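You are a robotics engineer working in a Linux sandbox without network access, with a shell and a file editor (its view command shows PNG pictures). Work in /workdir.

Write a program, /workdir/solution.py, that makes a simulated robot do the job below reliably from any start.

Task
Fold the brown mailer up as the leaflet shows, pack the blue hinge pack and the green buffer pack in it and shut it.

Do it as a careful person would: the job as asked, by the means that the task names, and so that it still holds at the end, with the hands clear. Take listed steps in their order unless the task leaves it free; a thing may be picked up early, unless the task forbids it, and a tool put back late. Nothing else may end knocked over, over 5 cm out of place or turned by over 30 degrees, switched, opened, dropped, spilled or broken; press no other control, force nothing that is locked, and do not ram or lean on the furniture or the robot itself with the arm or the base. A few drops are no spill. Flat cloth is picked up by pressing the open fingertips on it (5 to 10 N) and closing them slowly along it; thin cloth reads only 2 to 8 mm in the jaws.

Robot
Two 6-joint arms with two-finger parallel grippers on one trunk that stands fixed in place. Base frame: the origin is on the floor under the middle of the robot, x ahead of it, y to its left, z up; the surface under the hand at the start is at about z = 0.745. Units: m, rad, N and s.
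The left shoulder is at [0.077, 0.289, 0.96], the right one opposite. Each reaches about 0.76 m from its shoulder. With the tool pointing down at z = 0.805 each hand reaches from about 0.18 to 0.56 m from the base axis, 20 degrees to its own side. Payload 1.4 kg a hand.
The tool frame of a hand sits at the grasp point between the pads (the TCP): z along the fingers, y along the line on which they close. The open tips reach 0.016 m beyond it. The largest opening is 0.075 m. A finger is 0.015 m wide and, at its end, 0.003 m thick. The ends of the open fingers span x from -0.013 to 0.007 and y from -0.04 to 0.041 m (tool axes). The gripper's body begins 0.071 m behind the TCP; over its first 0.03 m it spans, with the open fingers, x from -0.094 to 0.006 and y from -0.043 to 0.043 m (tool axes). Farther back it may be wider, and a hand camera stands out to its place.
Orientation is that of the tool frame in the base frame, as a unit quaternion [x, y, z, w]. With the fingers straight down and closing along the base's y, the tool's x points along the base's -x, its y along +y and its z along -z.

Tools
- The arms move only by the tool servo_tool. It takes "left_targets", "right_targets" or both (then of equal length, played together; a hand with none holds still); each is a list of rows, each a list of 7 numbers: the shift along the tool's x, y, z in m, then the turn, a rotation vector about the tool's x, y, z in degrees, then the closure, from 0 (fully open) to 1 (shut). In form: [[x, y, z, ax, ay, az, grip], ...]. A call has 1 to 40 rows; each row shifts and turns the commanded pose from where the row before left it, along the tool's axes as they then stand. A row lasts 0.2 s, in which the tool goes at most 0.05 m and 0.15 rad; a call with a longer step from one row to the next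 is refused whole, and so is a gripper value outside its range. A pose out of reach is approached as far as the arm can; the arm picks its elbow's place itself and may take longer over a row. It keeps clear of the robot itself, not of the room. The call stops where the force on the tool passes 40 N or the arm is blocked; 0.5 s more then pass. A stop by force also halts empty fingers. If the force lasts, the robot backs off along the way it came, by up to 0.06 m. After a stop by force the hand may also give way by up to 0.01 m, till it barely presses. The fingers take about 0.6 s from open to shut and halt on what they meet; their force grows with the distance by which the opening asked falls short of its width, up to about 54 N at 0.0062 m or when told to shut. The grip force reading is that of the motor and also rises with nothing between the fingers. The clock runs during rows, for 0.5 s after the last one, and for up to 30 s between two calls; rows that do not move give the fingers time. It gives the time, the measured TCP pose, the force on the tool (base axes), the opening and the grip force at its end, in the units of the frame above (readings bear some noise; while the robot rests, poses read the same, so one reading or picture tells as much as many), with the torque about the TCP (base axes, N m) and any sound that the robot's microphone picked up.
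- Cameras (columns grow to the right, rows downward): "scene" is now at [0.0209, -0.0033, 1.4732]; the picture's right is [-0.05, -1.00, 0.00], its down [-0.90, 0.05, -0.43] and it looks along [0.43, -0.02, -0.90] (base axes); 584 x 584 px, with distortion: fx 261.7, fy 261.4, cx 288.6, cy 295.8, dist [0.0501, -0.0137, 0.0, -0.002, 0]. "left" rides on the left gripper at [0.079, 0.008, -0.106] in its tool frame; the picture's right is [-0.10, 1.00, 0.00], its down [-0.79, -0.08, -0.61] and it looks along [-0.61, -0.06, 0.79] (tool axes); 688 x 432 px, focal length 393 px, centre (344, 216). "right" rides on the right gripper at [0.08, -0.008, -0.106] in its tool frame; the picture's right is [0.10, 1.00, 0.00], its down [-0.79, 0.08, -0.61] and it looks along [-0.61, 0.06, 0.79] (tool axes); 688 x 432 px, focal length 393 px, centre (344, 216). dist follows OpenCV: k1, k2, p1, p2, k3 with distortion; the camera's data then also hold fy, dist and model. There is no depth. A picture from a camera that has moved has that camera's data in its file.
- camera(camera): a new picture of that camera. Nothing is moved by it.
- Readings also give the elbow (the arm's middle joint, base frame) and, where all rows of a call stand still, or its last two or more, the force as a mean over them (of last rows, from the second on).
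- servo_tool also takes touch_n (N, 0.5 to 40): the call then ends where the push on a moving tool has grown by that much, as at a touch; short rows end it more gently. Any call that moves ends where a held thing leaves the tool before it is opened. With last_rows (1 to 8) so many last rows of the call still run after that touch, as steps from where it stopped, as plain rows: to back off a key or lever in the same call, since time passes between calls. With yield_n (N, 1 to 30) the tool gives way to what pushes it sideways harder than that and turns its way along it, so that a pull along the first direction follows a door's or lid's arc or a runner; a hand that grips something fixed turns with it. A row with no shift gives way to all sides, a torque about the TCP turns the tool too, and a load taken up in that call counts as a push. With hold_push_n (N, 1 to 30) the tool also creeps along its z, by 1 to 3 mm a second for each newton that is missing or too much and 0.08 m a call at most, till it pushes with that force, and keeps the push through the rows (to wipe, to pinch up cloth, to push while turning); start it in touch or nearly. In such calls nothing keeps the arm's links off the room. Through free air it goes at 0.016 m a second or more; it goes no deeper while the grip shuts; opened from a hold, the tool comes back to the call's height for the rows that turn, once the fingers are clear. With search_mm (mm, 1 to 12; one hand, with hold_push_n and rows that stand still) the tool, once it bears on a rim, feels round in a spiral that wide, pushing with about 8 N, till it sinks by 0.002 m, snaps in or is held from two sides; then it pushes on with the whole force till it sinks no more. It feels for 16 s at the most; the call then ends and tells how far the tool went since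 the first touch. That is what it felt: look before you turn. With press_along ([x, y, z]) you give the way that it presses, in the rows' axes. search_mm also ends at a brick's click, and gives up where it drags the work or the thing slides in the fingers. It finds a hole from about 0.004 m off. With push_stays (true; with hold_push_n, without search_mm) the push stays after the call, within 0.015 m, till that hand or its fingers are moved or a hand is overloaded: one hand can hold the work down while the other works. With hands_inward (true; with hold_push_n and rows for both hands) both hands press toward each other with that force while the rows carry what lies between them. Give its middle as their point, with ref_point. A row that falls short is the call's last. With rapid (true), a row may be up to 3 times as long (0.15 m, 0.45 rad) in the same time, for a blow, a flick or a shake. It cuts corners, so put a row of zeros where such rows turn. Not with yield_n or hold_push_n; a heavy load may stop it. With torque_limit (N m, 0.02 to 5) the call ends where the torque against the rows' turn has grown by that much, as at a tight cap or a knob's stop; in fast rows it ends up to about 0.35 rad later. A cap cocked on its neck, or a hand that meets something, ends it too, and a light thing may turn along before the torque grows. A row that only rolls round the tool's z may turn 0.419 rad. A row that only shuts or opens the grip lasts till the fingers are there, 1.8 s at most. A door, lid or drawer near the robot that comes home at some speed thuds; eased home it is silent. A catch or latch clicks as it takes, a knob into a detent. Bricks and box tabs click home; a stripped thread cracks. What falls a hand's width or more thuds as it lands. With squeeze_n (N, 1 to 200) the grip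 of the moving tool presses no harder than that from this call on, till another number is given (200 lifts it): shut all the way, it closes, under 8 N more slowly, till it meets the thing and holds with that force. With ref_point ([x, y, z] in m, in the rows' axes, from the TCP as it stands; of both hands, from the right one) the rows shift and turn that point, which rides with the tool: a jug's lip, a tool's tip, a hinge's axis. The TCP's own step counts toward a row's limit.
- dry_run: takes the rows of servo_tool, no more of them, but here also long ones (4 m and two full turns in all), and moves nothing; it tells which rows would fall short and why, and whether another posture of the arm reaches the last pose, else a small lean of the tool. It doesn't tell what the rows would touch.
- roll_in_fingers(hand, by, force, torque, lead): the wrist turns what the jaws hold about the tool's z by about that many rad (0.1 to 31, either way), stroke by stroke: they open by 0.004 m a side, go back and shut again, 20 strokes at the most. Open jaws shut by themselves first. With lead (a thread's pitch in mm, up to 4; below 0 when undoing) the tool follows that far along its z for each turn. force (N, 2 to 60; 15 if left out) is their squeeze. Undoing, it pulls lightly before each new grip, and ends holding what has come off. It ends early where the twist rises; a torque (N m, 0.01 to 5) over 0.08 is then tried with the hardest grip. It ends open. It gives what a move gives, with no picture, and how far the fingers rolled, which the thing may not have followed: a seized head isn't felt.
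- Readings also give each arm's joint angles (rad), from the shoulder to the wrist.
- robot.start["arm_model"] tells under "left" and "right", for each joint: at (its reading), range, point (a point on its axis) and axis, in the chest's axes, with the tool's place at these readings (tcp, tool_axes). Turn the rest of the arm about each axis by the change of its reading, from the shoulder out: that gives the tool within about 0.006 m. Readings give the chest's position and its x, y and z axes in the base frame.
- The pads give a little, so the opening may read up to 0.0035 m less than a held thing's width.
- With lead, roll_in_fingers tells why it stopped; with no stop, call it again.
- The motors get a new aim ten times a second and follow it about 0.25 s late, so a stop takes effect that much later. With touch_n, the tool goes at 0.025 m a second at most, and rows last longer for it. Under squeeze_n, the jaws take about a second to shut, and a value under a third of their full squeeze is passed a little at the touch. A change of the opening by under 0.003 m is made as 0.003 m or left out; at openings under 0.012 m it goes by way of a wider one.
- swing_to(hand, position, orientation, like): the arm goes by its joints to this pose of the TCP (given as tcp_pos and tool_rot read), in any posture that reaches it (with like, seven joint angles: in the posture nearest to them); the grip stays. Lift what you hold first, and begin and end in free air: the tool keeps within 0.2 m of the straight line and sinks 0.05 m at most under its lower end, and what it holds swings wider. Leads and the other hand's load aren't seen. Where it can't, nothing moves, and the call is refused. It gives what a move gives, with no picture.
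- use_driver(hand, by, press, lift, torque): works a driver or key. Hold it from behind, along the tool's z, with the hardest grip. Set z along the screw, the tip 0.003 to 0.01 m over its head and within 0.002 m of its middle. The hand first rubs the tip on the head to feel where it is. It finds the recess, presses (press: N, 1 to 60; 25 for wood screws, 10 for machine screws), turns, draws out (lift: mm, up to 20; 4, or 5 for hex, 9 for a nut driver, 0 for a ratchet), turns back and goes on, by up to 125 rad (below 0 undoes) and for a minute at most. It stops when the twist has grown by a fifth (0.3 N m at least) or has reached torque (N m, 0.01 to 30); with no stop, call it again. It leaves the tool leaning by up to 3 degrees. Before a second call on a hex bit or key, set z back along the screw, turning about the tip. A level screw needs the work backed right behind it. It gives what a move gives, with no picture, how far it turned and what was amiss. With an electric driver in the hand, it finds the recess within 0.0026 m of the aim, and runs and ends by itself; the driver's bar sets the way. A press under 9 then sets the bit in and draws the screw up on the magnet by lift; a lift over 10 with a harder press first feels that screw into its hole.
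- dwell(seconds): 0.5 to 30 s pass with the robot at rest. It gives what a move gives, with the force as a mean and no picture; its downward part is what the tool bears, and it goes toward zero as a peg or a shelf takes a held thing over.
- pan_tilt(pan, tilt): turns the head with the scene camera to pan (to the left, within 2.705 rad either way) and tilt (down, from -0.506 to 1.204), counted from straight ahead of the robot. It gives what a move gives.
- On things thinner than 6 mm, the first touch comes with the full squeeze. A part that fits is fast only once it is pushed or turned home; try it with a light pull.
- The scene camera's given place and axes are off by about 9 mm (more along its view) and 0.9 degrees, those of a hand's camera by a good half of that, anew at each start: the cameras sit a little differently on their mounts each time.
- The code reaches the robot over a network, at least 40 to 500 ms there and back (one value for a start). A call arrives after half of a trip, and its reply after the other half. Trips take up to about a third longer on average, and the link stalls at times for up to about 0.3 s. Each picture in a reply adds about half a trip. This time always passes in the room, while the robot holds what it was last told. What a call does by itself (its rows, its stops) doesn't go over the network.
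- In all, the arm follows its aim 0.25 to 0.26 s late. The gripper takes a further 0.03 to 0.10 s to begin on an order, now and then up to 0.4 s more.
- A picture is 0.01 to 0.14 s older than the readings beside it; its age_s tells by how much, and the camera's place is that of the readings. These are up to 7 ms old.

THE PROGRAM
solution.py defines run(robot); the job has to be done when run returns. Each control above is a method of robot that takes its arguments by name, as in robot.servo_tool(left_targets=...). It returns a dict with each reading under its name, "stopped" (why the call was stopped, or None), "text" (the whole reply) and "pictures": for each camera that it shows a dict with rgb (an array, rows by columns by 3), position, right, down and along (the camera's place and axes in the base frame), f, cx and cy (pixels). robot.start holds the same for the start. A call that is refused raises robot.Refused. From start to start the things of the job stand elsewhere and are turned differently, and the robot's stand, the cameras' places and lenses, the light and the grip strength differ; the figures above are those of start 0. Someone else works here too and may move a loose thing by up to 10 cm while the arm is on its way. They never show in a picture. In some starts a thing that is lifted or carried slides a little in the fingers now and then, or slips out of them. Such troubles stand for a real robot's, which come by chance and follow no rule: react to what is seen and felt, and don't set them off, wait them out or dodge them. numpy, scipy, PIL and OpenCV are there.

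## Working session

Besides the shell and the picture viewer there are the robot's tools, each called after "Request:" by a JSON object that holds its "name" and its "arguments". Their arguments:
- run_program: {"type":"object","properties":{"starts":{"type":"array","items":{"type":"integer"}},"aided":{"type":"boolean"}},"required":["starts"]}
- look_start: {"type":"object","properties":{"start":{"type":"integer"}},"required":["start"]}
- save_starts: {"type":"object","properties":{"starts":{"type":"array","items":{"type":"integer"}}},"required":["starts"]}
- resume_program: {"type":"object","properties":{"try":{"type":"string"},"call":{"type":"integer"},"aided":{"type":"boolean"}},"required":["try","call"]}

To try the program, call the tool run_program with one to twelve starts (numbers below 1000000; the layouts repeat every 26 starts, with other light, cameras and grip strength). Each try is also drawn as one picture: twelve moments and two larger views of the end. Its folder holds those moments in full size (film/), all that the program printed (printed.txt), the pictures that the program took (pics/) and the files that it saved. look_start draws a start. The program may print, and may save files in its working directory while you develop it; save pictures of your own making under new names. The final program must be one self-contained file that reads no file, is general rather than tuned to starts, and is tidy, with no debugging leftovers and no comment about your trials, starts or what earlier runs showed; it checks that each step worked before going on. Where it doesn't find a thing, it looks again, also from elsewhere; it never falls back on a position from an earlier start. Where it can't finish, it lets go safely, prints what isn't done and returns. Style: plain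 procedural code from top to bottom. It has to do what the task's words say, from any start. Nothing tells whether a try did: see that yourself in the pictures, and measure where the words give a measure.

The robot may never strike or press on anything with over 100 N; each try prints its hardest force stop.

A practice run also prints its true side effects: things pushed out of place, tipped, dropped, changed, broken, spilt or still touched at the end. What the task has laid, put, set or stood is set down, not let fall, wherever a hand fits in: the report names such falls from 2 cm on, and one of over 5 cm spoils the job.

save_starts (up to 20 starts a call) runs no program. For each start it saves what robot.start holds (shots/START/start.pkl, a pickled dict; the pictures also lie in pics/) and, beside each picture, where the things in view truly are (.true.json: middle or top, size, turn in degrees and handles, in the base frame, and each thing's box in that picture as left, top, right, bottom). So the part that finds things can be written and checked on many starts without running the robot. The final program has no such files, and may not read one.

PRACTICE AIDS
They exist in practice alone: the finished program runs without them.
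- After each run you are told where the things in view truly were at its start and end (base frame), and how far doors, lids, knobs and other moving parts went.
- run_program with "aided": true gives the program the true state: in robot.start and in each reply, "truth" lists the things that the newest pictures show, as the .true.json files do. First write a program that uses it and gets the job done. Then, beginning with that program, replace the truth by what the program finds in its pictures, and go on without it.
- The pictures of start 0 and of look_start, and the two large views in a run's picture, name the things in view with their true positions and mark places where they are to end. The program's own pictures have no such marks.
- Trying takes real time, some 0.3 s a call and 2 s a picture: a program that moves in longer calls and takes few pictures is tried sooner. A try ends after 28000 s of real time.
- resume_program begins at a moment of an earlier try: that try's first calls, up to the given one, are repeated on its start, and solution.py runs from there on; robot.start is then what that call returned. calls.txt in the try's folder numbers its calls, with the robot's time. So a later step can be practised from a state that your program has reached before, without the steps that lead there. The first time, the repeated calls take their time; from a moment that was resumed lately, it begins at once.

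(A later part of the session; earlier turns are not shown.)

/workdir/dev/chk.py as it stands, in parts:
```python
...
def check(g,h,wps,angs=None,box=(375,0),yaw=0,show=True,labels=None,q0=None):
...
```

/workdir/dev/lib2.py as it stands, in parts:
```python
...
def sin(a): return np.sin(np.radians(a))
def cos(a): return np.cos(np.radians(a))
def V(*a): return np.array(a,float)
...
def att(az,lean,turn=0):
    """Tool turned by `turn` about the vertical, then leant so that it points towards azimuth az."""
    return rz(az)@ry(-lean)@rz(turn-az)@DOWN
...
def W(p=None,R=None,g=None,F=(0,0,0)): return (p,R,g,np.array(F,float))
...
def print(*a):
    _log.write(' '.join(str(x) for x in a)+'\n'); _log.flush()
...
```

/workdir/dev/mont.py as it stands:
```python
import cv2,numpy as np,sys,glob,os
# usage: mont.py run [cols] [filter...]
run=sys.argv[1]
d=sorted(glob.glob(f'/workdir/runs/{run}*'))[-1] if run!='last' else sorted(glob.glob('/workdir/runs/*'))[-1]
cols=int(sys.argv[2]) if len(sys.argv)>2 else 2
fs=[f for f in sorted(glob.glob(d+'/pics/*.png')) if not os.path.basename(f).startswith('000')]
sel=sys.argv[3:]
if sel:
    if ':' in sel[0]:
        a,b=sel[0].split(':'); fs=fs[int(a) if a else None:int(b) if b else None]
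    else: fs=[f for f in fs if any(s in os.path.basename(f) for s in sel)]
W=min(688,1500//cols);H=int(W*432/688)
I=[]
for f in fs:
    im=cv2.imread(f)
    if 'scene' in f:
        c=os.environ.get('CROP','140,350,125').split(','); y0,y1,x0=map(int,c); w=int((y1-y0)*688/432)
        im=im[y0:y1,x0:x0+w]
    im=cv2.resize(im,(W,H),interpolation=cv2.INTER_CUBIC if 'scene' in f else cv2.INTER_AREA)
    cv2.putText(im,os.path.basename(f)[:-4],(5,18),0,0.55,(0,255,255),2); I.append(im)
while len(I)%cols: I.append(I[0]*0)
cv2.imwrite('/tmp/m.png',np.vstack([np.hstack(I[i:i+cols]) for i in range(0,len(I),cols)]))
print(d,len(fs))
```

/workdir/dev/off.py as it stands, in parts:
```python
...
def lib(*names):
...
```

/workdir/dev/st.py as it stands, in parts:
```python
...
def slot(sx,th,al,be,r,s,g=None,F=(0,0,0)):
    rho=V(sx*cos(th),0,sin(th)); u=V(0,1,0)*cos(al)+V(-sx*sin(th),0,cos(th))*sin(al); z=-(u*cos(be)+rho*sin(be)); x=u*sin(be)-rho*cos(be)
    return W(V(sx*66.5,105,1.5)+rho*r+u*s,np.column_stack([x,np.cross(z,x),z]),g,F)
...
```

```bash
cd /workdir; cat dev/vis.py; cat dev/cal.py; cat dev/chk.py; cat dev/off.py
```

```text
# ---- the blank: name -> (parent, point on the hinge, hinge axis, outline); mm, lying flat
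def both(p): return p+[(x,-y) for x,y in p[::-1]]
PANELS={'base':(None,(0,0),(0,0),both([(-66.5,108),(66.5,108)])),
 'F':('base',(-66.5,0),(0,1),both([(-134,105),(-66.5,105)])),'B':('base',(66.5,0),(0,-1),both([(66.5,105),(135,105)])),
 'Lid':('B',(135,0),(0,-1),both([(135,97),(263,97)])),'Tuck':('Lid',(263,0),(0,-1),both([(263,93),(303,93),(315,89),(322,81),(324,72)]))}
EAR=[(70,105),(70,161),(74,165),(117,165),(130,142),(132,105)]
for c,s in (('l',1),('r',-1)):
    for n,par,y0,poly in (('fe','F',105,[(-x,y) for x,y in EAR]),('be','B',105,EAR),('O','base',108,[(-68,108),(-68,176),(68,176),(68,108)]),
        ('T',c+'O',176,[(-64,176),(-64,183),(64,183),(64,176)]),('I',c+'T',183,[(-64,183),(-61.5,248),(61.5,248),(64,183)]),
        ('W','Lid',97,[(136,97),(146,122),(160,136),(175,146),(187,152),(200,155),(238,155),(256,99),(256,97)])):
        PANELS[c+n]=(par,(0,s*y0),(s,0),[(x,s*y) for x,y in poly])
NAMES=list(PANELS); TABLE=745.
def outline_samples():
    planes,rows=[],[]
    for i,n in enumerate(NAMES):
        A=np.array(PANELS[n][3],float); D=np.roll(A,-1,0)-A; L=np.linalg.norm(D,axis=1); N=D[:,::-1]*[1,-1]/L[:,None]
        N*=np.sign(np.sum(N*(A-A.mean(0)),1))[:,None]; planes.append((N,np.sum(N*A,1)))
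        rows+=[(i,*(a+d*(k+.5)/int(l/5)),0,*m,0) for a,d,l,m in zip(A,D,L,N) for k in range(int(l/5))]
    rows=np.array(rows); return planes,rows[:,0].astype(int),rows[:,1:4],rows[:,4:7]
PLANES,EDGE_ID,EDGE_P,EDGE_N=outline_samples()
def frames(box):
    T={}
    for n,(par,piv,ax,_) in PANELS.items():
        R,t=T[par] if par else (rz(box['yaw']),V(box['x'],box['y'],box['z']+1.5))
        r=rotv(V(*ax,0)*np.radians(box.get(n,0))); p=V(*piv,0); T[n]=(R@r,R@(p-r@p)+t)
    return np.array([T[n][0] for n in NAMES]),np.array([T[n][1] for n in NAMES])
def cast(Rs,ts,origin,rays):
    hit=np.full(len(rays),-1); depth=np.full(len(rays),np.inf)
    for i,(R,t,(N,c)) in enumerate(zip(Rs,ts,PLANES)):
        o=(origin-t)@R; d=rays@R; k=(np.copysign(1.5,o[2])-o[2])/(d[:,2]+1e-12)
        on=(k>0)&(k<depth)&((o[:2]+k[:,None]*d[:,:2])@N.T<c+0.01).all(1); hit[on]=i; depth[on]=k[on]
    return hit,depth
def project(v,P,delta=np.zeros(6)):
    c=(P-v.pos-delta[:3])@(rotv(np.radians(delta[3:]))@v.R); z=np.where(c[...,2]>20,c[...,2],np.nan); x=c[...,0]/z; y=c[...,1]/z
    k1,k2,p1,p2,k3=v.dist; r2=x*x+y*y; d=np.where(r2<3,1+k1*r2+k2*r2*r2+k3*r2**3,np.nan)
    return np.nan_to_num(np.stack([v.K[0,0]*(x*d+2*p1*x*y+p2*(r2+2*x*x))+v.K[0,2],v.K[1,1]*(y*d+p1*(r2+2*y*y)+2*p2*x*y)+v.K[1,2]],-1),nan=-999)
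def rays_of(v,uv):
    n=cv2.undistortPoints(np.array(uv,float).reshape(-1,1,2),v.K,v.dist).reshape(-1,2); return np.c_[n,np.ones(len(n))]@v.R.T
def pick(im,uv): return cv2.remap(im,uv[...,0].astype('float32'),uv[...,1].astype('float32'),cv2.INTER_LINEAR)
def view_of(p):
    im=cv2.GaussianBlur(p['rgb'].astype('float32'),(0,0),0.7); light=im.mean(2); level=np.percentile(light,80)
    return SimpleNamespace(rgb=p['rgb'],light=light/level,warm=(im[...,0]-im[...,2])/level,pos=np.array(p['position'])*1e3,
        R=Rot.from_matrix(np.column_stack([p['right'],p['down'],p['along']])).as_matrix(),dist=np.array(p.get('dist',np.zeros(5)),float),
        K=np.array([[p['f'],0,p['cx']],[0,p.get('fy',p['f']),p['cy']],[0,0,1.]]))
def coarse(v,box,reach,turn):
    """Where the flat blank lies in a picture laid out on the table: (score, x, y, yaw)."""
    g=np.arange(-350-reach,351+reach,4.); X,Y=np.meshgrid(g+box['x'],g+box['y'],indexing='ij')
    uv=project(v,np.stack([X,Y,X*0+box['z']+3],-1)); light=pick(v.light,uv); seen=light>0.45
    w=pick(v.warm,uv)/np.maximum(light,0.45); lo,hi=np.percentile(w[seen],(15,90)); w=(np.clip((w-lo)/(hi-lo+1e-6),0,1)-0.5)*seen
    best=(-np.inf,)
    for yaw in box['yaw']+np.arange(-turn,turn+0.1,1.5):
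        m=np.zeros((176,176),'uint8')
        for _,_,_,poly in PANELS.values(): cv2.fillPoly(m,[np.int32((np.array(poly)@rz(yaw)[:2,:2].T+350)[:,::-1]*4)],1,shift=4)
        s=cv2.matchTemplate(w.astype('float32'),2*m.astype('float32')-cv2.dilate(m,np.ones((17,17))),cv2.TM_CCORR); i,j=np.unravel_index(s.argmax(),s.shape)
        best=max(best,(s[i,j]/m.sum(),box['x']+4*i-reach,box['y']+4*j-reach,yaw))
    return best
def edge_points(v,box,delta=np.zeros(6),k=slice(None)):
    Rs,ts=frames(box); R=Rs[EDGE_ID[k]]; P=np.einsum('nij,nj->ni',R,EDGE_P[k])+ts[EDGE_ID[k]]
    return P+1.5*R[:,:,2]*np.sign(np.sum((v.pos-P)*R[:,:,2],1))[:,None],R
def find_edges(v,box,reach):
    """Samples of the card's outline that the view shows, each with the shift (px) to the edge in the picture."""
    P,R=edge_points(v,box); N=np.einsum('nij,nj->ni',R,EDGE_N); uv=project(v,P); t=project(v,P+np.cross(N,R[:,:,2]))-uv
    n=t[:,::-1]*[1,-1]/(np.linalg.norm(t,axis=1)[:,None]+1e-9); n*=np.sign(np.sum((project(v,P+N)-uv)*n,1))[:,None]
    k=np.flatnonzero((uv>6).all(1)&(uv<np.array(v.light.shape[::-1])-7).all(1))
    if len(k)==0: return k,n[k],uv[k],np.zeros(0)
    Rs,ts=frames(box); gap=max(3,min(reach,8))
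    hits=[cast(Rs,ts,v.pos,rays_of(v,uv[k]+s*n[k]))[0] for s in (-1,2,gap)]
    k=k[(hits[0]==EDGE_ID[k])&(hits[1]<0)&(hits[2]<0)]
    if len(k)==0: return k,n[k],uv[k],np.zeros(0)
    s=np.arange(-reach-7,reach+7.1,0.5); at=uv[k,None]+n[k,None]*s[:,None]; w=pick(v.warm,at); l=pick(v.light,at)
    e=(w[:,12:-16]-w[:,16:-12])*(np.maximum(l[:,22:-6],l[:,28:])>0.45)*(l[:,:-28]>0.45)
    j=e.argmax(1); i=np.arange(len(k)); c=np.clip(j,1,e.shape[1]-2); a,b,d=e[i,c-1],e[i,c],e[i,c+1]
    shift=s[14+j]+0.5*np.clip((d-a)/(2*np.maximum(2*b-a-d,1e-6)),-.5,.5); good=e[i,j]>0.05
    return k[good],n[k][good],uv[k][good],shift[good]
def fit_camera(v,box,reaches=(24,16,10,6,4,3)):
    for reach in reaches:
        k,n,uv,shift=find_edges(v,box,reach)
        if len(k)<40: return None
        P=edge_points(v,box,k=k)[0]; J=np.column_stack([np.sum((project(v,P,d*0.01)-uv)*n,1)/0.01 for d in np.eye(6)]); x=np.zeros(6)
        for _ in range(10):
            r=shift-J@x; w=1/(1+(r/max(0.5,reach/6))**2); H=J.T@(J*w[:,None]); x=np.linalg.solve(H+np.diag([0.01]*3+[0.1]*3),J.T@(w*shift))
        v.pos=v.pos+x[:3]; v.R=rotv(np.radians(x[3:]))@v.R
    v.n=int(np.sum(np.abs(r)<1)); v.of=len(k)
    return H if v.n>max(40,0.6*len(k)) else None
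def fingertips(views):
    light=np.percentile([v.light for v in views],85,axis=0); tips=[]
    for u0 in (180,390):
        crop=light[110:270,u0:u0+130]; up=cv2.resize(crop.astype('float32'),None,fx=4,fy=4)
        dark=up<(np.percentile(crop,3)+np.median(crop[:20]))/2
        _,lab=cv2.connectedComponents(dark.astype('uint8')); row=lab[-1][lab[-1]>0]
        r,c=np.nonzero(lab==np.bincount(row).argmax()); top=r<r.min()+10
        tips.append((u0+(c[top].mean()+.5)/4-.5,110+r.min()/4-.5))
    return np.array(tips)
def camera_of(h,q,par,mount):
    p,R,_=fk(h,q+np.radians(par[:6]+par[6:12]*(q-QMID)))
    return p*1e3+R@(mount[0]+par[12:15]),R@rotv(np.radians(par[15:18]))@mount[1]
def adjust(shots,tips,x):
    """Least squares for both arms' joint errors, the cameras' mounts and the blank's place."""
    sigma=np.r_[np.tile([1.5,1.5,1.5,3,3,3]+[0.7]*6+[4]*3+[0.7]*3,2),10,10,0.7,1.0]
    def residuals(x):
        out=[x/sigma]; Rb=rz(x[39]); org=V(S.seen0['x'],S.seen0['y'],TABLE)
        for v in shots:
            i=18*HANDS.index(v.cam); pos,R=camera_of(v.cam,v.q,x[i:i+18],S.arm[v.cam].mount)
            e=v.weight@np.r_[v.pos-org-Rb.T@(pos-org-x[36:39]),np.degrees(logr(v.R@R.T@Rb))]; out.append(e/(1+e@e/(30 if len(shots)>6 else 1e9))**0.25)
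        for h,(v,uv,gap) in tips.items():
            par=x[18*HANDS.index(h):]; m=S.arm[h].mount; c=SimpleNamespace(pos=m[0]+par[12:15],R=rotv(np.radians(par[15:18]))@m[1],K=v.K,dist=v.dist)
            out.append((project(c,np.array([[4,-gap/2-1.2,0],[4,gap/2+1.2,0]]))-uv).ravel()/0.7)
        return np.concatenate(out)
    for _ in range(4):
        r=residuals(x); J=np.column_stack([(residuals(x+d*0.01)-r)/0.01 for d in np.eye(40)]); x=x-np.linalg.lstsq(J,r,rcond=None)[0]
    S.res=residuals(x)[40:]
    return x
def measure(v,box):
    """Finds the camera's place from the flat blank in its picture."""
    score,x,y,yaw=coarse(v,box,60,7.5); r=rz(box['yaw']-yaw)
    v.pos=r@(v.pos-V(x,y,0))+V(box['x'],box['y'],0); v.R=r@v.R; H=fit_camera(v,box)
    if H is None: return False
    J=fk(v.cam,v.q)[2]*V(1e3,1e3,1e3,57.3,57.3,57.3)[:,None] if v.cam in HANDS else np.zeros((6,6))
    C=4*np.linalg.inv(H+1e-4*np.eye(6))+J@J.T*0.0012**2+np.diag([0.3**2]*3+[0.04**2]*3)
    v.weight=np.linalg.cholesky(np.linalg.inv(C)).T
    return True
LOOKS=[((320,110,170),(0,0,0)),((350,50,100),(0,0,-30)),((340,130,130),(-90,30,0)),((370,170,160),(0,0,-90)),((430,130,120),(-90,15,-100)),((320,100,100),(-90,15,-70)),
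       ((360,20,150),(-60,25,-20)),((420,170,90),(-90,45,-30)),((380,200,120),(0,25,-60)),((340,70,140),(0,10,20))]
def park(h): return W(S.Rb.T@(V(0.29,SIDE[h]*0.40,0.93)-S.org)*1e3,S.Rb.T@DOWN,0)
def look(cam):
    p=shot(cam); v=view_of(p); v.cam=cam
    if cam in HANDS:
        a=S.arm[cam]; v.q=joints(cam)-PLAY*a.way
        if not hasattr(a,'mount'):
            R=Rot.from_quat(S.r[cam+'_tool_rot']).as_matrix(); a.mount=(R.T@(v.pos-np.array(S.r[cam+'_tcp_pos'])*1e3)-[0,0,TIP*1e3],R.T@v.R); a.par=np.zeros(18)
        v.pos,v.R=camera_of(cam,v.q,a.par,a.mount)
    elif hasattr(S,'scene'): v.pos,v.R=S.scene
    return v
def calibrate():
    move(left=park('left'),right=park('right'))
    scene=look('scene'); score,x,y,yaw=coarse(scene,dict(x=380,y=20,z=TABLE,yaw=0),160,9)
    box=S.seen0=dict(x=x,y=y,z=TABLE,yaw=0); print('coarse',score,x,y,yaw)
    S.org=V(x,y,TABLE)/1e3; rebase(); shots=[]; tips={}; est=np.zeros(40)
    for h in HANDS:
        own=[]; a=S.arm[h]
        for p,(az,lean,turn) in LOOKS:
            go(h,W(V(*p)-[x,0,0],att(az,lean,turn),0)); v=look(h); own.append(v)
            v.pos=rz(-est[39])@(v.pos-S.org*1e3-est[36:39])+S.org*1e3; v.R=rz(-est[39])@v.R; p0=v.pos.copy()
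            ok=measure(v,box)
            if S.verbose or not ok: print(h,p,ok,getattr(v,'n',0),getattr(v,'of',0),v.pos-p0)
            if ok:
                shots.append(v)
                if len(own) in (1,3): est=adjust(shots,tips,est); a.par=est[18*HANDS.index(h):][:18]
        tips[h]=(v,fingertips(own),S.r[h+'_opening']*1e3); move(**{h:park(h)})
    est=adjust(shots,tips,est)
    for i,h in enumerate(HANDS):
        a=S.arm[h]; a.par=est[18*i:18*i+18]; a.off=np.radians(a.par[:6]); a.slope=np.radians(a.par[6:12]); print(h,a.par)
    S.org=S.org+est[36:39]/1e3; S.Rb=rz(est[39]); rebase(); S.blank=dict(x=S.org[0]*1e3,y=S.org[1]*1e3,z=S.org[2]*1e3,yaw=est[39])
    print('blank',S.org*1e3,est[39].round(2),'true',S.box if hasattr(S,'box') else '','rms %.2f'%S.res[:-8].std(),'tips',S.res[-8:],len(shots))
    ok=measure(scene,S.blank); S.scene=(scene.pos,scene.R); print('scene',ok,scene.n,scene.of)
def key(): return '%.2f'%S.robot.start['pictures']['scene']['f']
def calibrated(name=None):
    name=name or key()
    if name in CACHE:
        c=pickle.loads(CACHE[name])
        for h in HANDS: a=S.arm[h]; a.par,a.mount=c[h]; a.off=np.radians(a.par[:6]); a.slope=np.radians(a.par[6:12])
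        S.blank,S.scene,S.true0=c['blank'],c['scene'],c['true0']; S.org=V(S.blank['x'],S.blank['y'],S.blank['z'])/1e3; S.Rb=rz(S.blank['yaw']); rebase()
    else:
        S.verbose=False; calibrate(); S.true0=S.raw
        pickle.dump(dict({h:(S.arm[h].par,S.arm[h].mount) for h in HANDS},blank=S.blank,scene=S.scene,true0=S.true0,key=name),open('cal.pkl','wb'))
    S.verbose=False; record('cal')
import sys; sys.path.insert(0,'/workdir/dev')
import numpy as np, off, viz
from scipy.spatial import ConvexHull
def hulls(op):
    return [ConvexHull(g).equations for g in viz.gripper(op)]
def pan_pts():
    out={}
    import cv2
    for n,(_,_,_,poly) in viz.PAN.items():
        P=np.array(poly,float); pts=[]
        for a,b in zip(P,np.roll(P,-1,0)): pts+=[a+(b-a)*t for t in np.arange(0,1,2/np.linalg.norm(b-a))]
        for x in np.arange(P[:,0].min(),P[:,0].max(),4):
            for y in np.arange(P[:,1].min(),P[:,1].max(),4):
                if cv2.pointPolygonTest(P.astype('float32'),(float(x),float(y)),False)>0: pts.append((x,y))
        out[n]=np.c_[np.array(pts),np.zeros(len(pts))]
    return out
PTS=pan_pts()
def placed(ang):
    T={};out={}
    for n,(par,piv,ax,poly) in viz.PAN.items():
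        R,t=T[par] if par else (np.eye(3),np.array([0,0,1.5])); r=viz.rotv(np.r_[ax,0]*np.radians(ang.get(n,0))); p=np.r_[piv,0.]
        T[n]=(R@r,R@(p-r@p)+t); out[n]=PTS[n]@T[n][0].T+T[n][1]
    return out
def clear(p,R,op,ang,lim=12):
    H=hulls(op); res={}
    for n,P in placed(ang).items():
        Q=(P-p)@R; d=[(Q@E[:,:3].T+E[:,3]).max(1).min()-1.5 for E in H]; i=int(np.argmin(d))
        if d[i]<lim: res[n]='%.0f%s'%(d[i],(['tip','f1','f2','f3','f4']*2+['rail','motor','mnt','cam'])[i])
    return res
def parts(g,h,p,R,op,q):
    S=g['S']; P,A=g['fk'](h,q,True); P=(P-S.org)@S.Rb*1e3; A=A@S.Rb
    G=[x@R.T+p for x in viz.gripper(op)]; wc=p+R@[-44,0,-182]; d=(P[4]-wc)/np.linalg.norm(P[4]-wc)
    return G+[viz.cyl(wc+d*30,wc+d*88,31),viz.cyl(P[3]-A[3]*35,P[3]+A[3]*35,31),viz.cyl(P[3],P[2],28)]
def check(g,h,wps,angs=None,box=(375,0),yaw=0,show=True,labels=None,q0=None):
    S=g['S']; S.org=np.array([box[0],box[1],745])/1e3; S.Rb=g['rz'](yaw); q=g['QMID'].copy() if q0 is None else q0; op=75; worst=[0,0,999,999]; prev=None
    for i,w in enumerate(wps):
        p,R,gr,_=g['M'](h,w); p=np.array(p,float); op=op if gr is None else 75*(1-gr)
        if R is None: R=prev[1]
        if prev is None: prev=(p,g['DOWN'])
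        for t in (.25,.5,.75,1): q,e=g['solve'](h,prev[0]+(p-prev[0])*t,prev[1]@g['rotv'](t*g['logr'](prev[1].T@R)),q)
        prev=(p,R); G=parts(g,h,p,R,op,q); z=[x[:,2].min() for x in G]
        Wd=np.vstack([np.vstack([x,(x[:,None]+x[None]).reshape(-1,3)/2]) for x in G])@S.Rb.T+S.org*1e3
        d=np.maximum(np.maximum(Wd[:,0]-160,np.abs(Wd[:,2]-848)-18),np.abs(Wd[:,1])-350).min()
        worst=[max(worst[0],e[0]),max(worst[1],e[1]),min(worst[2],min(z[10:])),min(worst[3],d)]
        if show: print(labels[i] if labels else i,p.round(0),'err %.0f %.0f'%e,'q',np.degrees(q).round(0),'z fing %.0f body %.0f'%(min(z[:10]),min(z[10:])),'plate %.0f'%d,clear(p,R,op,angs[i]) if angs else '')
    return np.round(worst)
# offline: exec the library with a perfect robot
import pickle,os,sys,numpy as np
os.chdir('/tmp')
def lib(*names):
    g={}
    exec(''.join(open('/workdir/dev/%s.py'%n).read() for n in names),g); g['print']=print
    st=pickle.load(open('/workdir/shots/0/start.pkl','rb'))
    class Mock:
        start=st
        def servo_tool(s,**kw):
            r=dict(g['S'].r); r['text']=''; r['stopped']=None
            for h in g['HANDS']:
                a=g['S'].arm[h]; r[h+'_joint angles']=np.insert(a.q,2,0); r[h+'_opening']=0.075*(1-a.grip)
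                for row in kw.get(h+'_targets',[]):
                    if np.linalg.norm(row[:3])>.05 or np.linalg.norm(row[3:6])>8.5: print('LONG ROW',h,np.round(row,3))
            return r
        def dwell(s,seconds): return s.servo_tool()
    g['init'](Mock()); g['S'].verbose=False
    return g
```

```bash
cd /workdir; cat dev/viz.py dev/show.sh dev/logs.sh dev/hist.py dev/e11.py; ls runs/026_start2 runs/026_start2/film; cat runs/026_start2/log.txt | cut -c1-220; cat runs/026_start2/calls.txt | cut -c1-150
```

```text
import numpy as np,cv2,pickle,glob,sys
def rotv(v): return cv2.Rodrigues(np.asarray(v,float))[0]
def sym(p): return p+[(x,-y) for x,y in p[::-1]]
PAN={'base':(None,(0,0),(0,0),sym([(-66.5,108),(66.5,108)])),
 'F':('base',(-66.5,0),(0,1),sym([(-134,105),(-66.5,105)])),'B':('base',(66.5,0),(0,-1),sym([(66.5,105),(135,105)])),
 'Lid':('B',(135,0),(0,-1),sym([(135,97),(263,97)])),'Tuck':('Lid',(263,0),(0,-1),sym([(263,93),(303,93),(315,89),(322,81),(324,72)]))}
for c,s in (('l',1),('r',-1)):
    m=lambda P:[(x,s*y) for x,y in P]; ear=[(70,105),(70,161),(74,165),(117,165),(130,142),(132,105)]
    PAN[c+'fe']=('F',(0,s*105),(s,0),m([(-x,y) for x,y in ear])); PAN[c+'be']=('B',(0,s*105),(s,0),m(ear))
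    PAN[c+'O']=('base',(0,s*108),(s,0),m([(-68,108),(-68,176),(68,176),(68,108)])); PAN[c+'T']=(c+'O',(0,s*176),(s,0),m([(-64,176),(-64,183),(64,183),(64,176)]))
    PAN[c+'I']=(c+'T',(0,s*183),(s,0),m([(-64,183),(-61.5,248),(61.5,248),(64,183)]))
    PAN[c+'W']=('Lid',(0,s*97),(s,0),m([(136,97),(146,122),(160,136),(175,146),(187,152),(200,155),(238,155),(256,97)]))
def panels(ang):
    T={};out={}
    for n,(par,piv,ax,poly) in PAN.items():
        R,t=T[par] if par else (np.eye(3),np.array([0,0,1.5])); r=rotv(np.r_[ax,0]*np.radians(ang.get(n,0))); p=np.r_[piv,0.]
        T[n]=(R@r,R@(p-r@p)+t); out[n]=np.c_[poly,np.zeros(len(poly))]@T[n][0].T+T[n][1]
    return out
def boxp(x,y,z): return np.array([(a,b,c) for a in x for b in y for c in z],float)
def cyl(a,b,r):
    d=np.array(b,float)-a; d/=np.linalg.norm(d); u=np.cross(d,[.3,.5,.8]); u/=np.linalg.norm(u); v=np.cross(d,u)
    return np.array([np.array(e)+r*(np.cos(t)*u+np.sin(t)*v) for e in (a,b) for t in np.arange(0,6.28,.52)])
def gripper(op):
    G=[]; L=[(0,-7,3),(-25,-25,8),(-45,-45,15),(-56,-62,20),(-66,-94,26),(-83,-94,27)]
    for s in (1,-1):
        for (z0,x0,t0),(z1,x1,t1) in zip(L,L[1:]): G.append(np.vstack([boxp((x0,6),(s*op/2,s*(op/2+t0)),(z0,)),boxp((x1,6),(s*op/2,s*(op/2+t1)),(z1,))]))
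    return G+[boxp((-94,6),(-45,45),(-83,-103)),cyl((-44,0,-103),(-44,0,-210),30),boxp((-15,75),(-5,5),(-128,-136)),boxp((68,96),(-20,20),(-116,-146))]
def scene(H):
    O=[]; c,yaw,_=H['box']; R=H['Rb'].T@rotv([0,0,np.radians(yaw)]); t=H['Rb'].T@(c-H['org'])*1e3; t[2]=0
    for n,P in panels(H['ang']).items(): O.append((P@R.T+t,(90,150,200)))
    w=lambda P:(np.array(P)-H['org'])@H['Rb']*1e3
    for h,((p,Rh),op,(P,A)) in H['hand'].items():
        col=(200,90,40) if h=='left' else (60,60,200); P=w(P); A=A@H['Rb']
        O+=[(g@Rh.T+p,col) for g in gripper(op)]
        wc=p+Rh@[-44,0,-182]; d=(P[4]-wc)/np.linalg.norm(P[4]-wc)
        O+=[(cyl(wc+d*30,wc+d*88,31),col),(cyl(P[3]-A[3]*35,P[3]+A[3]*35,31),col),(cyl(P[3],P[2],28),col)]
    O.append((w(boxp((0,.16),(-.35,.35),(.83,.866))),(90,90,90)))
    return O
VIEWS={'front':([0,-1,0],[0,0,-1]),'left':([-1,0,0],[0,0,-1]),'top':([0,-1,0],[-1,0,0])}
def draw(H,title='',k=0.9,Wd=480,Ht=330):
    O=scene(H); ims=[]
    for n,(r,d) in VIEWS.items():
        A=np.array([r,d],float); im=np.full((Ht,Wd,3),255,'uint8'); c=np.array([Wd/2,Ht-20 if n!='top' else Ht/2+20]); dep=np.cross(r,d)
        if n!='top': cv2.line(im,(0,Ht-20),(Wd,Ht-20),(0,0,0),1)
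        for P,col in sorted(O,key=lambda o:-(o[0]@dep).mean()):
            hull=cv2.convexHull(((P@A.T*k+c)*8).astype('int32')); o=im.copy(); cv2.fillConvexPoly(o,hull,col,cv2.LINE_AA,3)
            im=cv2.addWeighted(o,.3,im,.7,0); cv2.polylines(im,[hull],True,tuple(int(x*.6) for x in col),1,cv2.LINE_AA,3)
        cv2.putText(im,title+' '+n,(4,14),0,.45,(0,0,0),1); cv2.rectangle(im,(0,0),(Wd-1,Ht-1),(0,0,0)); ims.append(im)
    return np.hstack(ims)
if __name__=='__main__':
    d=sorted(glob.glob('/workdir/runs/'+('' if sys.argv[1]=='last' else sys.argv[1])+'*'))[-1]; H=pickle.load(open(d+'/shots.pkl','rb'))['hist']
    cv2.imwrite('/tmp/m.png',np.vstack([draw(H[int(i)],'#%s %s'%(i,H[int(i)]['tag'])) for i in sys.argv[2:]]))
#!/bin/bash
d=$(ls -d /workdir/runs/* | tail -1); echo $d; cat $d/log.txt | cut -c1-220 | tail -${N:-200}; [ -n "$1" ] && python3 /workdir/dev/mont.py last "$@"
#!/bin/bash
n=$(ls -d /workdir/runs/* | tail -1 | sed 's/.*runs.\([0-9]*\)_.*/\1/'); for d in /workdir/runs/${1:-$n}_*; do echo "== $d"; cut -c1-${W:-200} $d/log.txt; done
import pickle,numpy as np,sys,glob
np.set_printoptions(precision=1,suppress=True,linewidth=200)
d=sorted(glob.glob('/workdir/runs/'+('' if sys.argv[1]=='last' else sys.argv[1])+'*'))[-1]; D=pickle.load(open(d+'/shots.pkl','rb'))
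for i,H in list(enumerate(D['hist']))[int(sys.argv[2]):int(sys.argv[3])]:
    print(i,H['tag'],*[x for h in ('left','right') for x in (h[0],H['hand'][h][0][0],H.get('aim',{}).get(h,''),H.get('F',{}).get(h,''))],(H['Rb'].T@(H['box'][0]-H['org'])*1e3),' '.join('%s=%.0f'%(n,a) for n,a in H['ang'].items() if abs(a)>2))
def main(robot):
    init(robot); S.verbose=False; S.org=V(0,0,.745); rebase(); move(left=park('left'),right=park('right'))
    for h in ('right',):
      for lean,turn,g in ((20,-90,0),(10,-90,0),(20,90,0),(30,-90,1),(30,0,1)):
        for y in (0,85):
            for x in (220,240,260,280,300):
                R=att(0,lean,turn); f=R[:,1]*37.5*np.sign(R[0,1])*(1-g)
                t,e=dry(h,[W(V(350,y,120),R,g),W(V(x,y,120)+f,R,g),W(V(x,y,0)+f,R,g)])
                print(h,lean,turn,g,y,x,e,t)
runs/026_start2:
calls.txt
film
film.png
log.txt
pics
printed.txt
shots.pkl
solution.py

runs/026_start2/film:
00_0s.png
01_16s.png
02_21s.png
03_35s.png
04_40s.png
05_68s.png
06_74s.png
07_80s.png
08_83s.png
09_112s.png
10_122s.png
11_122s.png
flick left (95, 165) z0 0.4 err [ 1.4 18.5 -1. ]
     >> box [0. 0. 0.] yaw 0.0 tilt 0 lbe=43
#12 ear free t=28 l at [ 96.4 144.9  94.5] err [1.4 0.2 1.7] 0.3 F [0.1, 0.0, -0.7] op 75.1
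     >> box [0. 0. 0.] yaw 0.0 tilt 0 lbe=34
#16 pinch t=39 l at [108.8 136.3  23. ] err [ 0.3  0.2 -0.3] 0.3 F [-0.3, -0.2, 0.1] op 1.9
     >> box [0. 0. 1.] yaw 0.0 tilt 0 lbe=35
#17 drag t=40 l at [ 46.1 137.   23.3] err [1.4 0.8 0. ] 0.4 F [0.6, 1.0, -2.0] op 1.9
     >> box [-63.    0.9   1. ] yaw 0.0 tilt 0 lbe=34
     >> box [0.8 0.9 1. ] yaw 0.0 tilt 0 lbe=34
#19 in t=43 l at [114.2 135.8  25.1] err [ 2.7 -0.3  1.8] 0.6 F [1.1, 0.0, 0.3] op 28.1
     >> box [0. 0. 1.] yaw 0.0 tilt 0 lbe=34
#20 pinch t=44 l at [114.2 135.8  25.1] err [ 2.7 -0.3  1.8] 0.6 F [-1.4, -0.2, -0.2] op 1.9
     >> box [-0. -1.  1.] yaw 0.0 tilt 0 lbe=34
#21 top t=53 l at [129.1 140.5  53.7] err [-6.6 -2.4 -1.8] 2.5 F [-0.4, 0.4, 0.9] op 1.9
     >> box [90.  -2.2  9. ] yaw -4.0 tilt 6 B=128 F=5 lbe=-2
     >> box [-9.3 -2.2  8. ] yaw -4.0 tilt 6 B=128 F=5 lbe=-2
#23 tilted t=74 l at [ 89.4 139.6  49.2] err [ 3.9 -1.1  4.8] 1.2 F [-3.1, 0.2, 0.4] op 1.9
     >> box [ 9.7 -7.5 10. ] yaw 3.0 tilt 8 B=59 F=1 lbe=17 lfe=1
#26 around t=82 r at [-89.6  30.4  35.1] err [0.1 0.4 0.8] 0.3 F [-1.2, -1.0, 0.4] op 75.1
     >> box [0. 0. 9.] yaw 0.0 tilt 8 B=59 F=1 lbe=17 lfe=1
#27 closed t=83 r at [-84.9  31.7  40.2] err [4.8 1.7 5.8] 1.9 F [-0.6, -1.9, 1.6] op 2.2
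     >> box [ 0.  0. 10.] yaw 0.0 tilt 8 B=60 F=36 lO=1 lbe=17 lfe=1
#29 lowered t=85 l at [ 76.7 142.5  52.2] err [0.3 0.6 5.9] 1.0 F [1.2, 2.5, 2.5] op 1.9
     >> box [ 0.9 -2.1 13. ] yaw 0.0 tilt 8 B=74 F=36 lO=2 lbe=15 lfe=1
#31 out t=87 l at [ 73.9 204.9  86.8] err [ 2.3 -0.8  2.1] 0.4 F [4.0, 1.3, -0.7] op 22.9
     >> box [-0.1 -1.  11. ] yaw -1.0 tilt 9 B=68 F=36 lO=2 lbe=14 lfe=1
  IK short top right 4 [-98.5  30.   33.3] [0.4 4.8] [ 42.9  69.   45.8  88.4  69.7 -54.8]
#33 top t=96 r at [-94.7  27.   37.1] err [ 3.8 -3.   3.8] 6.1 F [1.9, 1.5, 1.4] op 2.2
     >> box [-35.2  -1.7   7. ] yaw -1.0 tilt 4 B=65 F=111 lbe=14 lfe=1 rO=1
     >> box [14.8 -1.7  7. ] yaw -1.0 tilt 4 B=65 F=112 lbe=14 lfe=1 rO=1
#35 back t=115 r at [-76.6  31.6  37.2] err [0.4 1.6 1.4] 0.3 F [1.4, 2.0, -0.8] op 1.9
     >> box [-2.   2.4  6. ] yaw 0.0 tilt 4 B=65 F=67 lbe=14 lfe=1
     >> box [-2.   2.4  0. ] yaw 0.0 tilt 0 B?=65 F?=66 lbe=14 lfe=1
1 3.7 s servo_tool
2 8.9 s servo_tool
3 10.9 s servo_tool
4 16.2 s servo_tool
5 17.6 s servo_tool
6 19.8 s servo_tool
7 21.4 s dwell
8 22.2 s servo_tool
9 23.3 s dwell
10 24.5 s servo_tool
11 26.1 s dwell
12 27.9 s servo_tool
13 30.5 s servo_tool
14 34.6 s servo_tool
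15 37.4 s servo_tool
16 38.6 s servo_tool
17 40.4 s servo_tool
18 41.4 s servo_tool
19 43.0 s servo_tool
20 44.0 s servo_tool
21 52.6 s servo_tool
22 68.2 s dwell
23 73.8 s servo_tool
24 73.9 s camera
25 79.8 s servo_tool
26 81.6 s servo_tool
27 82.8 s servo_tool
28 83.0 s camera
29 84.8 s servo_tool
30 85.8 s servo_tool
31 87.3 s servo_tool
32 91.4 s servo_tool
33 96.3 s servo_tool
34 111.9 s dwell
35 115.1 s servo_tool
36 116.1 s servo_tool
37 117.5 s servo_tool
38 122.1 s servo_tool
39 122.2 s camera
```

View /workdir/start0/pics/000_scene.png

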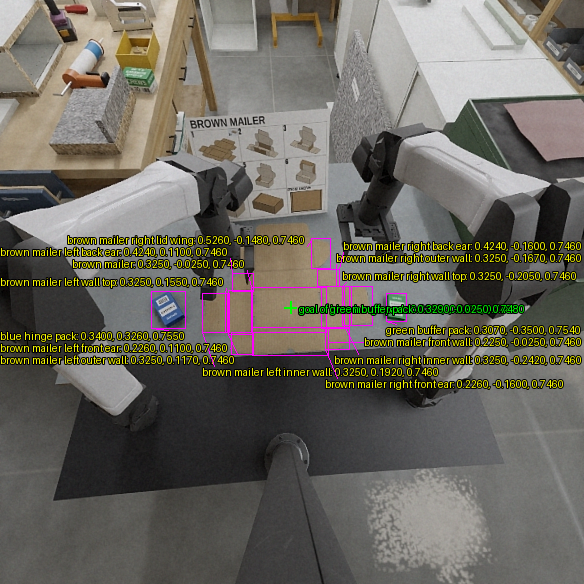

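View /workdir/runs/026_start2/film/11_122s.png

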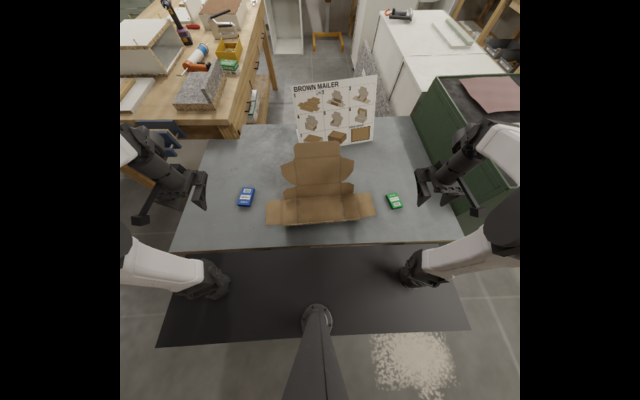

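```bash
cd /workdir/dev; cat > /tmp/a.py <<'E'
import sys; sys.path.insert(0,'/workdir/dev')
import off,chk,numpy as np
g=off.lib('lib2','vis','cal','st'); globals().update({k:v for k,v in g.items() if not k.startswith('__')})
def ep(sx,th,al,s,r,R,d=4.5):
    p=slot(sx,th,al,0,r,s)[0]; out=V(0,1,0)*sin(al)-V(-sx*sin(th),0,cos(th))*cos(al); return W(p+d*out,R,1)
path=((-22,58,20),(0,52,18),(20,48,15),(40,45,14),(60,45,14),(80,45,14),(100,45,14),(120,45,16),(135,45,18))
for name,sx,Rf in (('back t0',1,lambda a:att(-90+np.interp(a,(60,140),(0,10)),55,0)),('front',-1,lambda a:att(-90-np.interp(a,(60,140),(0,20)),48,-90-np.interp(a,(60,140),(0,20))))):
    print(name); n='lbe' if sx>0 else 'lfe'
    chk.check(g,'left',[ep(sx,65,a,s,r,Rf(a)) for a,s,r in path],[{'B':65,'F':65,'lbe':75,n:max(a,0)} for a,_,_ in path],box=(370,0),labels=[p[0] for p in path])
for x,y,R in ((0,30,att(-90,30)),(0,30,att(-60,30)),(0,20,att(-45,30)),(-10,30,att(-70,30,-70)),(0,10,att(-90,25,-90))):
  for gr in (0,1):
    chk.check(g,'left',[W((x,y,3),R,gr)],[{'B':88,'F':88,'lbe':90,'lfe':90,'lO':90,'lT':90,'lI':90}],box=(370,0))
E
python3 /tmp/a.py
```

```text
back t0
-22 [ 98. 157.   9.] err 0 0 q [-1. 62. 79. 40. 35. -1.] z fing 6 body 19 plate 196 {'lbe': '9tip'}
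0 [ 78. 157.  16.] err 0 0 q [-1. 57. 87. 37. 35. -1.] z fing 13 body 27 plate 192 {'lbe': '-4tip', 'lO': '8tip'}
20 [ 62. 152.  20.] err 0 0 q [-0. 54. 93. 33. 35. -0.] z fing 18 body 31 plate 176 {'lbe': '-4tip'}
40 [ 49. 142.  25.] err 0 0 q [ 1. 51. 99. 29. 35.  2.] z fing 22 body 36 plate 163 {'lbe': '-2tip'}
60 [ 39. 131.  30.] err 0 0 q [  3.  48. 103.  25.  35.   5.] z fing 27 body 40 plate 153 {'lbe': '-1tip'}
80 [ 33. 117.  33.] err 0 0 q [  5.  44. 109.  16.  36.  10.] z fing 30 body 43 plate 141 {'lbe': '0tip', 'lW': '3rail'}
100 [ 32. 102.  33.] err 0 0 q [  7.  42. 113.   7.  37.  16.] z fing 30 body 44 plate 135 {'lbe': '0tip', 'lW': '-2f4'}
120 [36. 86. 33.] err 0 0 q [ 10.  42. 115.   0.  39.  21.] z fing 30 body 44 plate 134 {'lbe': '0tip', 'lW': '-10f4'}
135 [42. 76. 33.] err 0 0 q [ 11.  42. 116.  -4.  40.  24.] z fing 29 body 43 plate 137 {'lbe': '-1tip', 'lW': '-10f4'}
front
-22 [-98. 157.   9.] err 0 0 q [ 10.  17. 153.  -1.  43. -75.] z fing 4 body 15 plate 67 {'lfe': '-2f1'}
0 [-78. 157.  16.] err 0 0 q [  9.  18. 147.   5.  43. -77.] z fing 11 body 22 plate 87 {'lfe': '-5tip', 'lO': '7tip'}
20 [-62. 152.  20.] err 0 0 q [ 10.  20. 143.   7.  43. -76.] z fing 16 body 27 plate 103 {'lfe': '-5tip', 'lO': '9tip'}
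40 [-49. 142.  25.] err 0 0 q [ 11.  20. 140.   7.  43. -74.] z fing 20 body 31 plate 115 {'lfe': '-6f1'}
60 [-39. 131.  30.] err 0 0 q [ 13.  21. 138.   8.  44. -71.] z fing 25 body 36 plate 121 {'lfe': '-5tip'}
80 [-33. 117.  33.] err 0 0 q [ 15.  23. 132.  14.  43. -75.] z fing 28 body 39 plate 132 {'lfe': '-2tip'}
100 [-32. 102.  33.] err 0 0 q [ 18.  26. 127.  19.  43. -79.] z fing 29 body 40 plate 134 {'lfe': '-1tip'}
120 [-36.  86.  33.] err 0 0 q [ 20.  28. 123.  23.  42. -82.] z fing 29 body 40 plate 130 {'lfe': '-0tip'}
135 [-42.  76.  33.] err 0 0 q [ 22.  29. 122.  25.  42. -85.] z fing 28 body 39 plate 125 {'lfe': '0tip', 'lbe': '11rail'}
0 [ 0. 30.  3.] err 0 0 q [ 27.  43. 106.  17.  63.  30.] z fing -17 body 52 plate 114 {'base': '-5tip', 'B': '-11rail', 'Lid': '-11rail', 'lfe': '-0f2', 'lbe': '-11rail', 'lO': '-10rail', 'lT': '-11rail', 'lI': '-11rail', 'lW': '-11rail'}
0 [ 0. 30.  3.] err 0 0 q [ 27.  43. 106.  17.  63.  30.] z fing 2 body 52 plate 114 {'base': '-1tip', 'B': '-11rail', 'Lid': '-11rail', 'lfe': '1rail', 'lbe': '-11rail', 'lO': '-10rail', 'lT': '-11rail', 'lI': '-11rail', 'lW': '-11rail'}
0 [ 0. 30.  3.] err 0 0 q [ 32.  34. 121.  -2.  76.  35.] z fing -16 body 54 plate 80 {'base': '-4tip', 'B': '-7f4', 'Lid': '-3rail', 'lfe': '-10f4', 'lbe': '-10f4', 'lO': '-10f4', 'lT': '-11rail', 'lI': '-11rail', 'lW': '-6f4'}
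0 [ 0. 30.  3.] err 0 0 q [ 32.  34. 121.  -2.  76.  35.] z fing 0 body 54 plate 80 {'base': '-2tip', 'B': '-2f3', 'Lid': '-6f4', 'lfe': '-5rail', 'lbe': '2rail', 'lO': '-6rail', 'lT': '-11rail', 'lI': '-11rail', 'lW': '-4rail'}
0 [ 0. 20.  3.] err 0 0 q [ 37.  33. 122.  -5.  86.  38.] z fing -13 body 57 plate 67 {'base': '-4tip', 'B': '1f3', 'Lid': '-1f3', 'lfe': '-5f4', 'lbe': '-6f4', 'lO': '-5f4', 'lT': '-10f4', 'lI': '-10f4', 'lW': '-1f3'}
0 [ 0. 20.  3.] err 0 0 q [ 37.  33. 122.  -5.  86.  38.] z fing -0 body 57 plate 67 {'base': '-1tip', 'B': '10f4', 'Lid': '-1f3', 'lfe': '7rail', 'lO': '9rail', 'lT': '3rail', 'lI': '3rail', 'lW': '5rail'}
0 [-10.  30.   3.] err 0 0 q [ 38.  32. 121.   1.  75. -28.] z fing 0 body 55 plate 115 {'base': '-3tip', 'F': '-10f4', 'Lid': '0f3', 'lbe': '7f4', 'lO': '8f4', 'lT': '3f4', 'lI': '3f4'}
0 [-10.  30.   3.] err 0 0 q [ 38.  32. 121.   1.  75. -28.] z fing 0 body 55 plate 115 {'base': '-2tip', 'F': '1rail', 'Lid': '12f3', 'lT': '8rail', 'lI': '8rail'}
0 [ 0. 10.  3.] err 0 0 q [ 39.  39. 105.  20.  71. -48.] z fing 0 body 68 plate 146 {'base': '-1tip', 'F': '2f3', 'B': '2f3', 'Lid': '2f3', 'rW': '8f3'}
0 [ 0. 10.  3.] err 0 0 q [ 39.  39. 105.  20.  71. -48.] z fing 0 body 68 plate 148 {'base': '-1tip'}
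```

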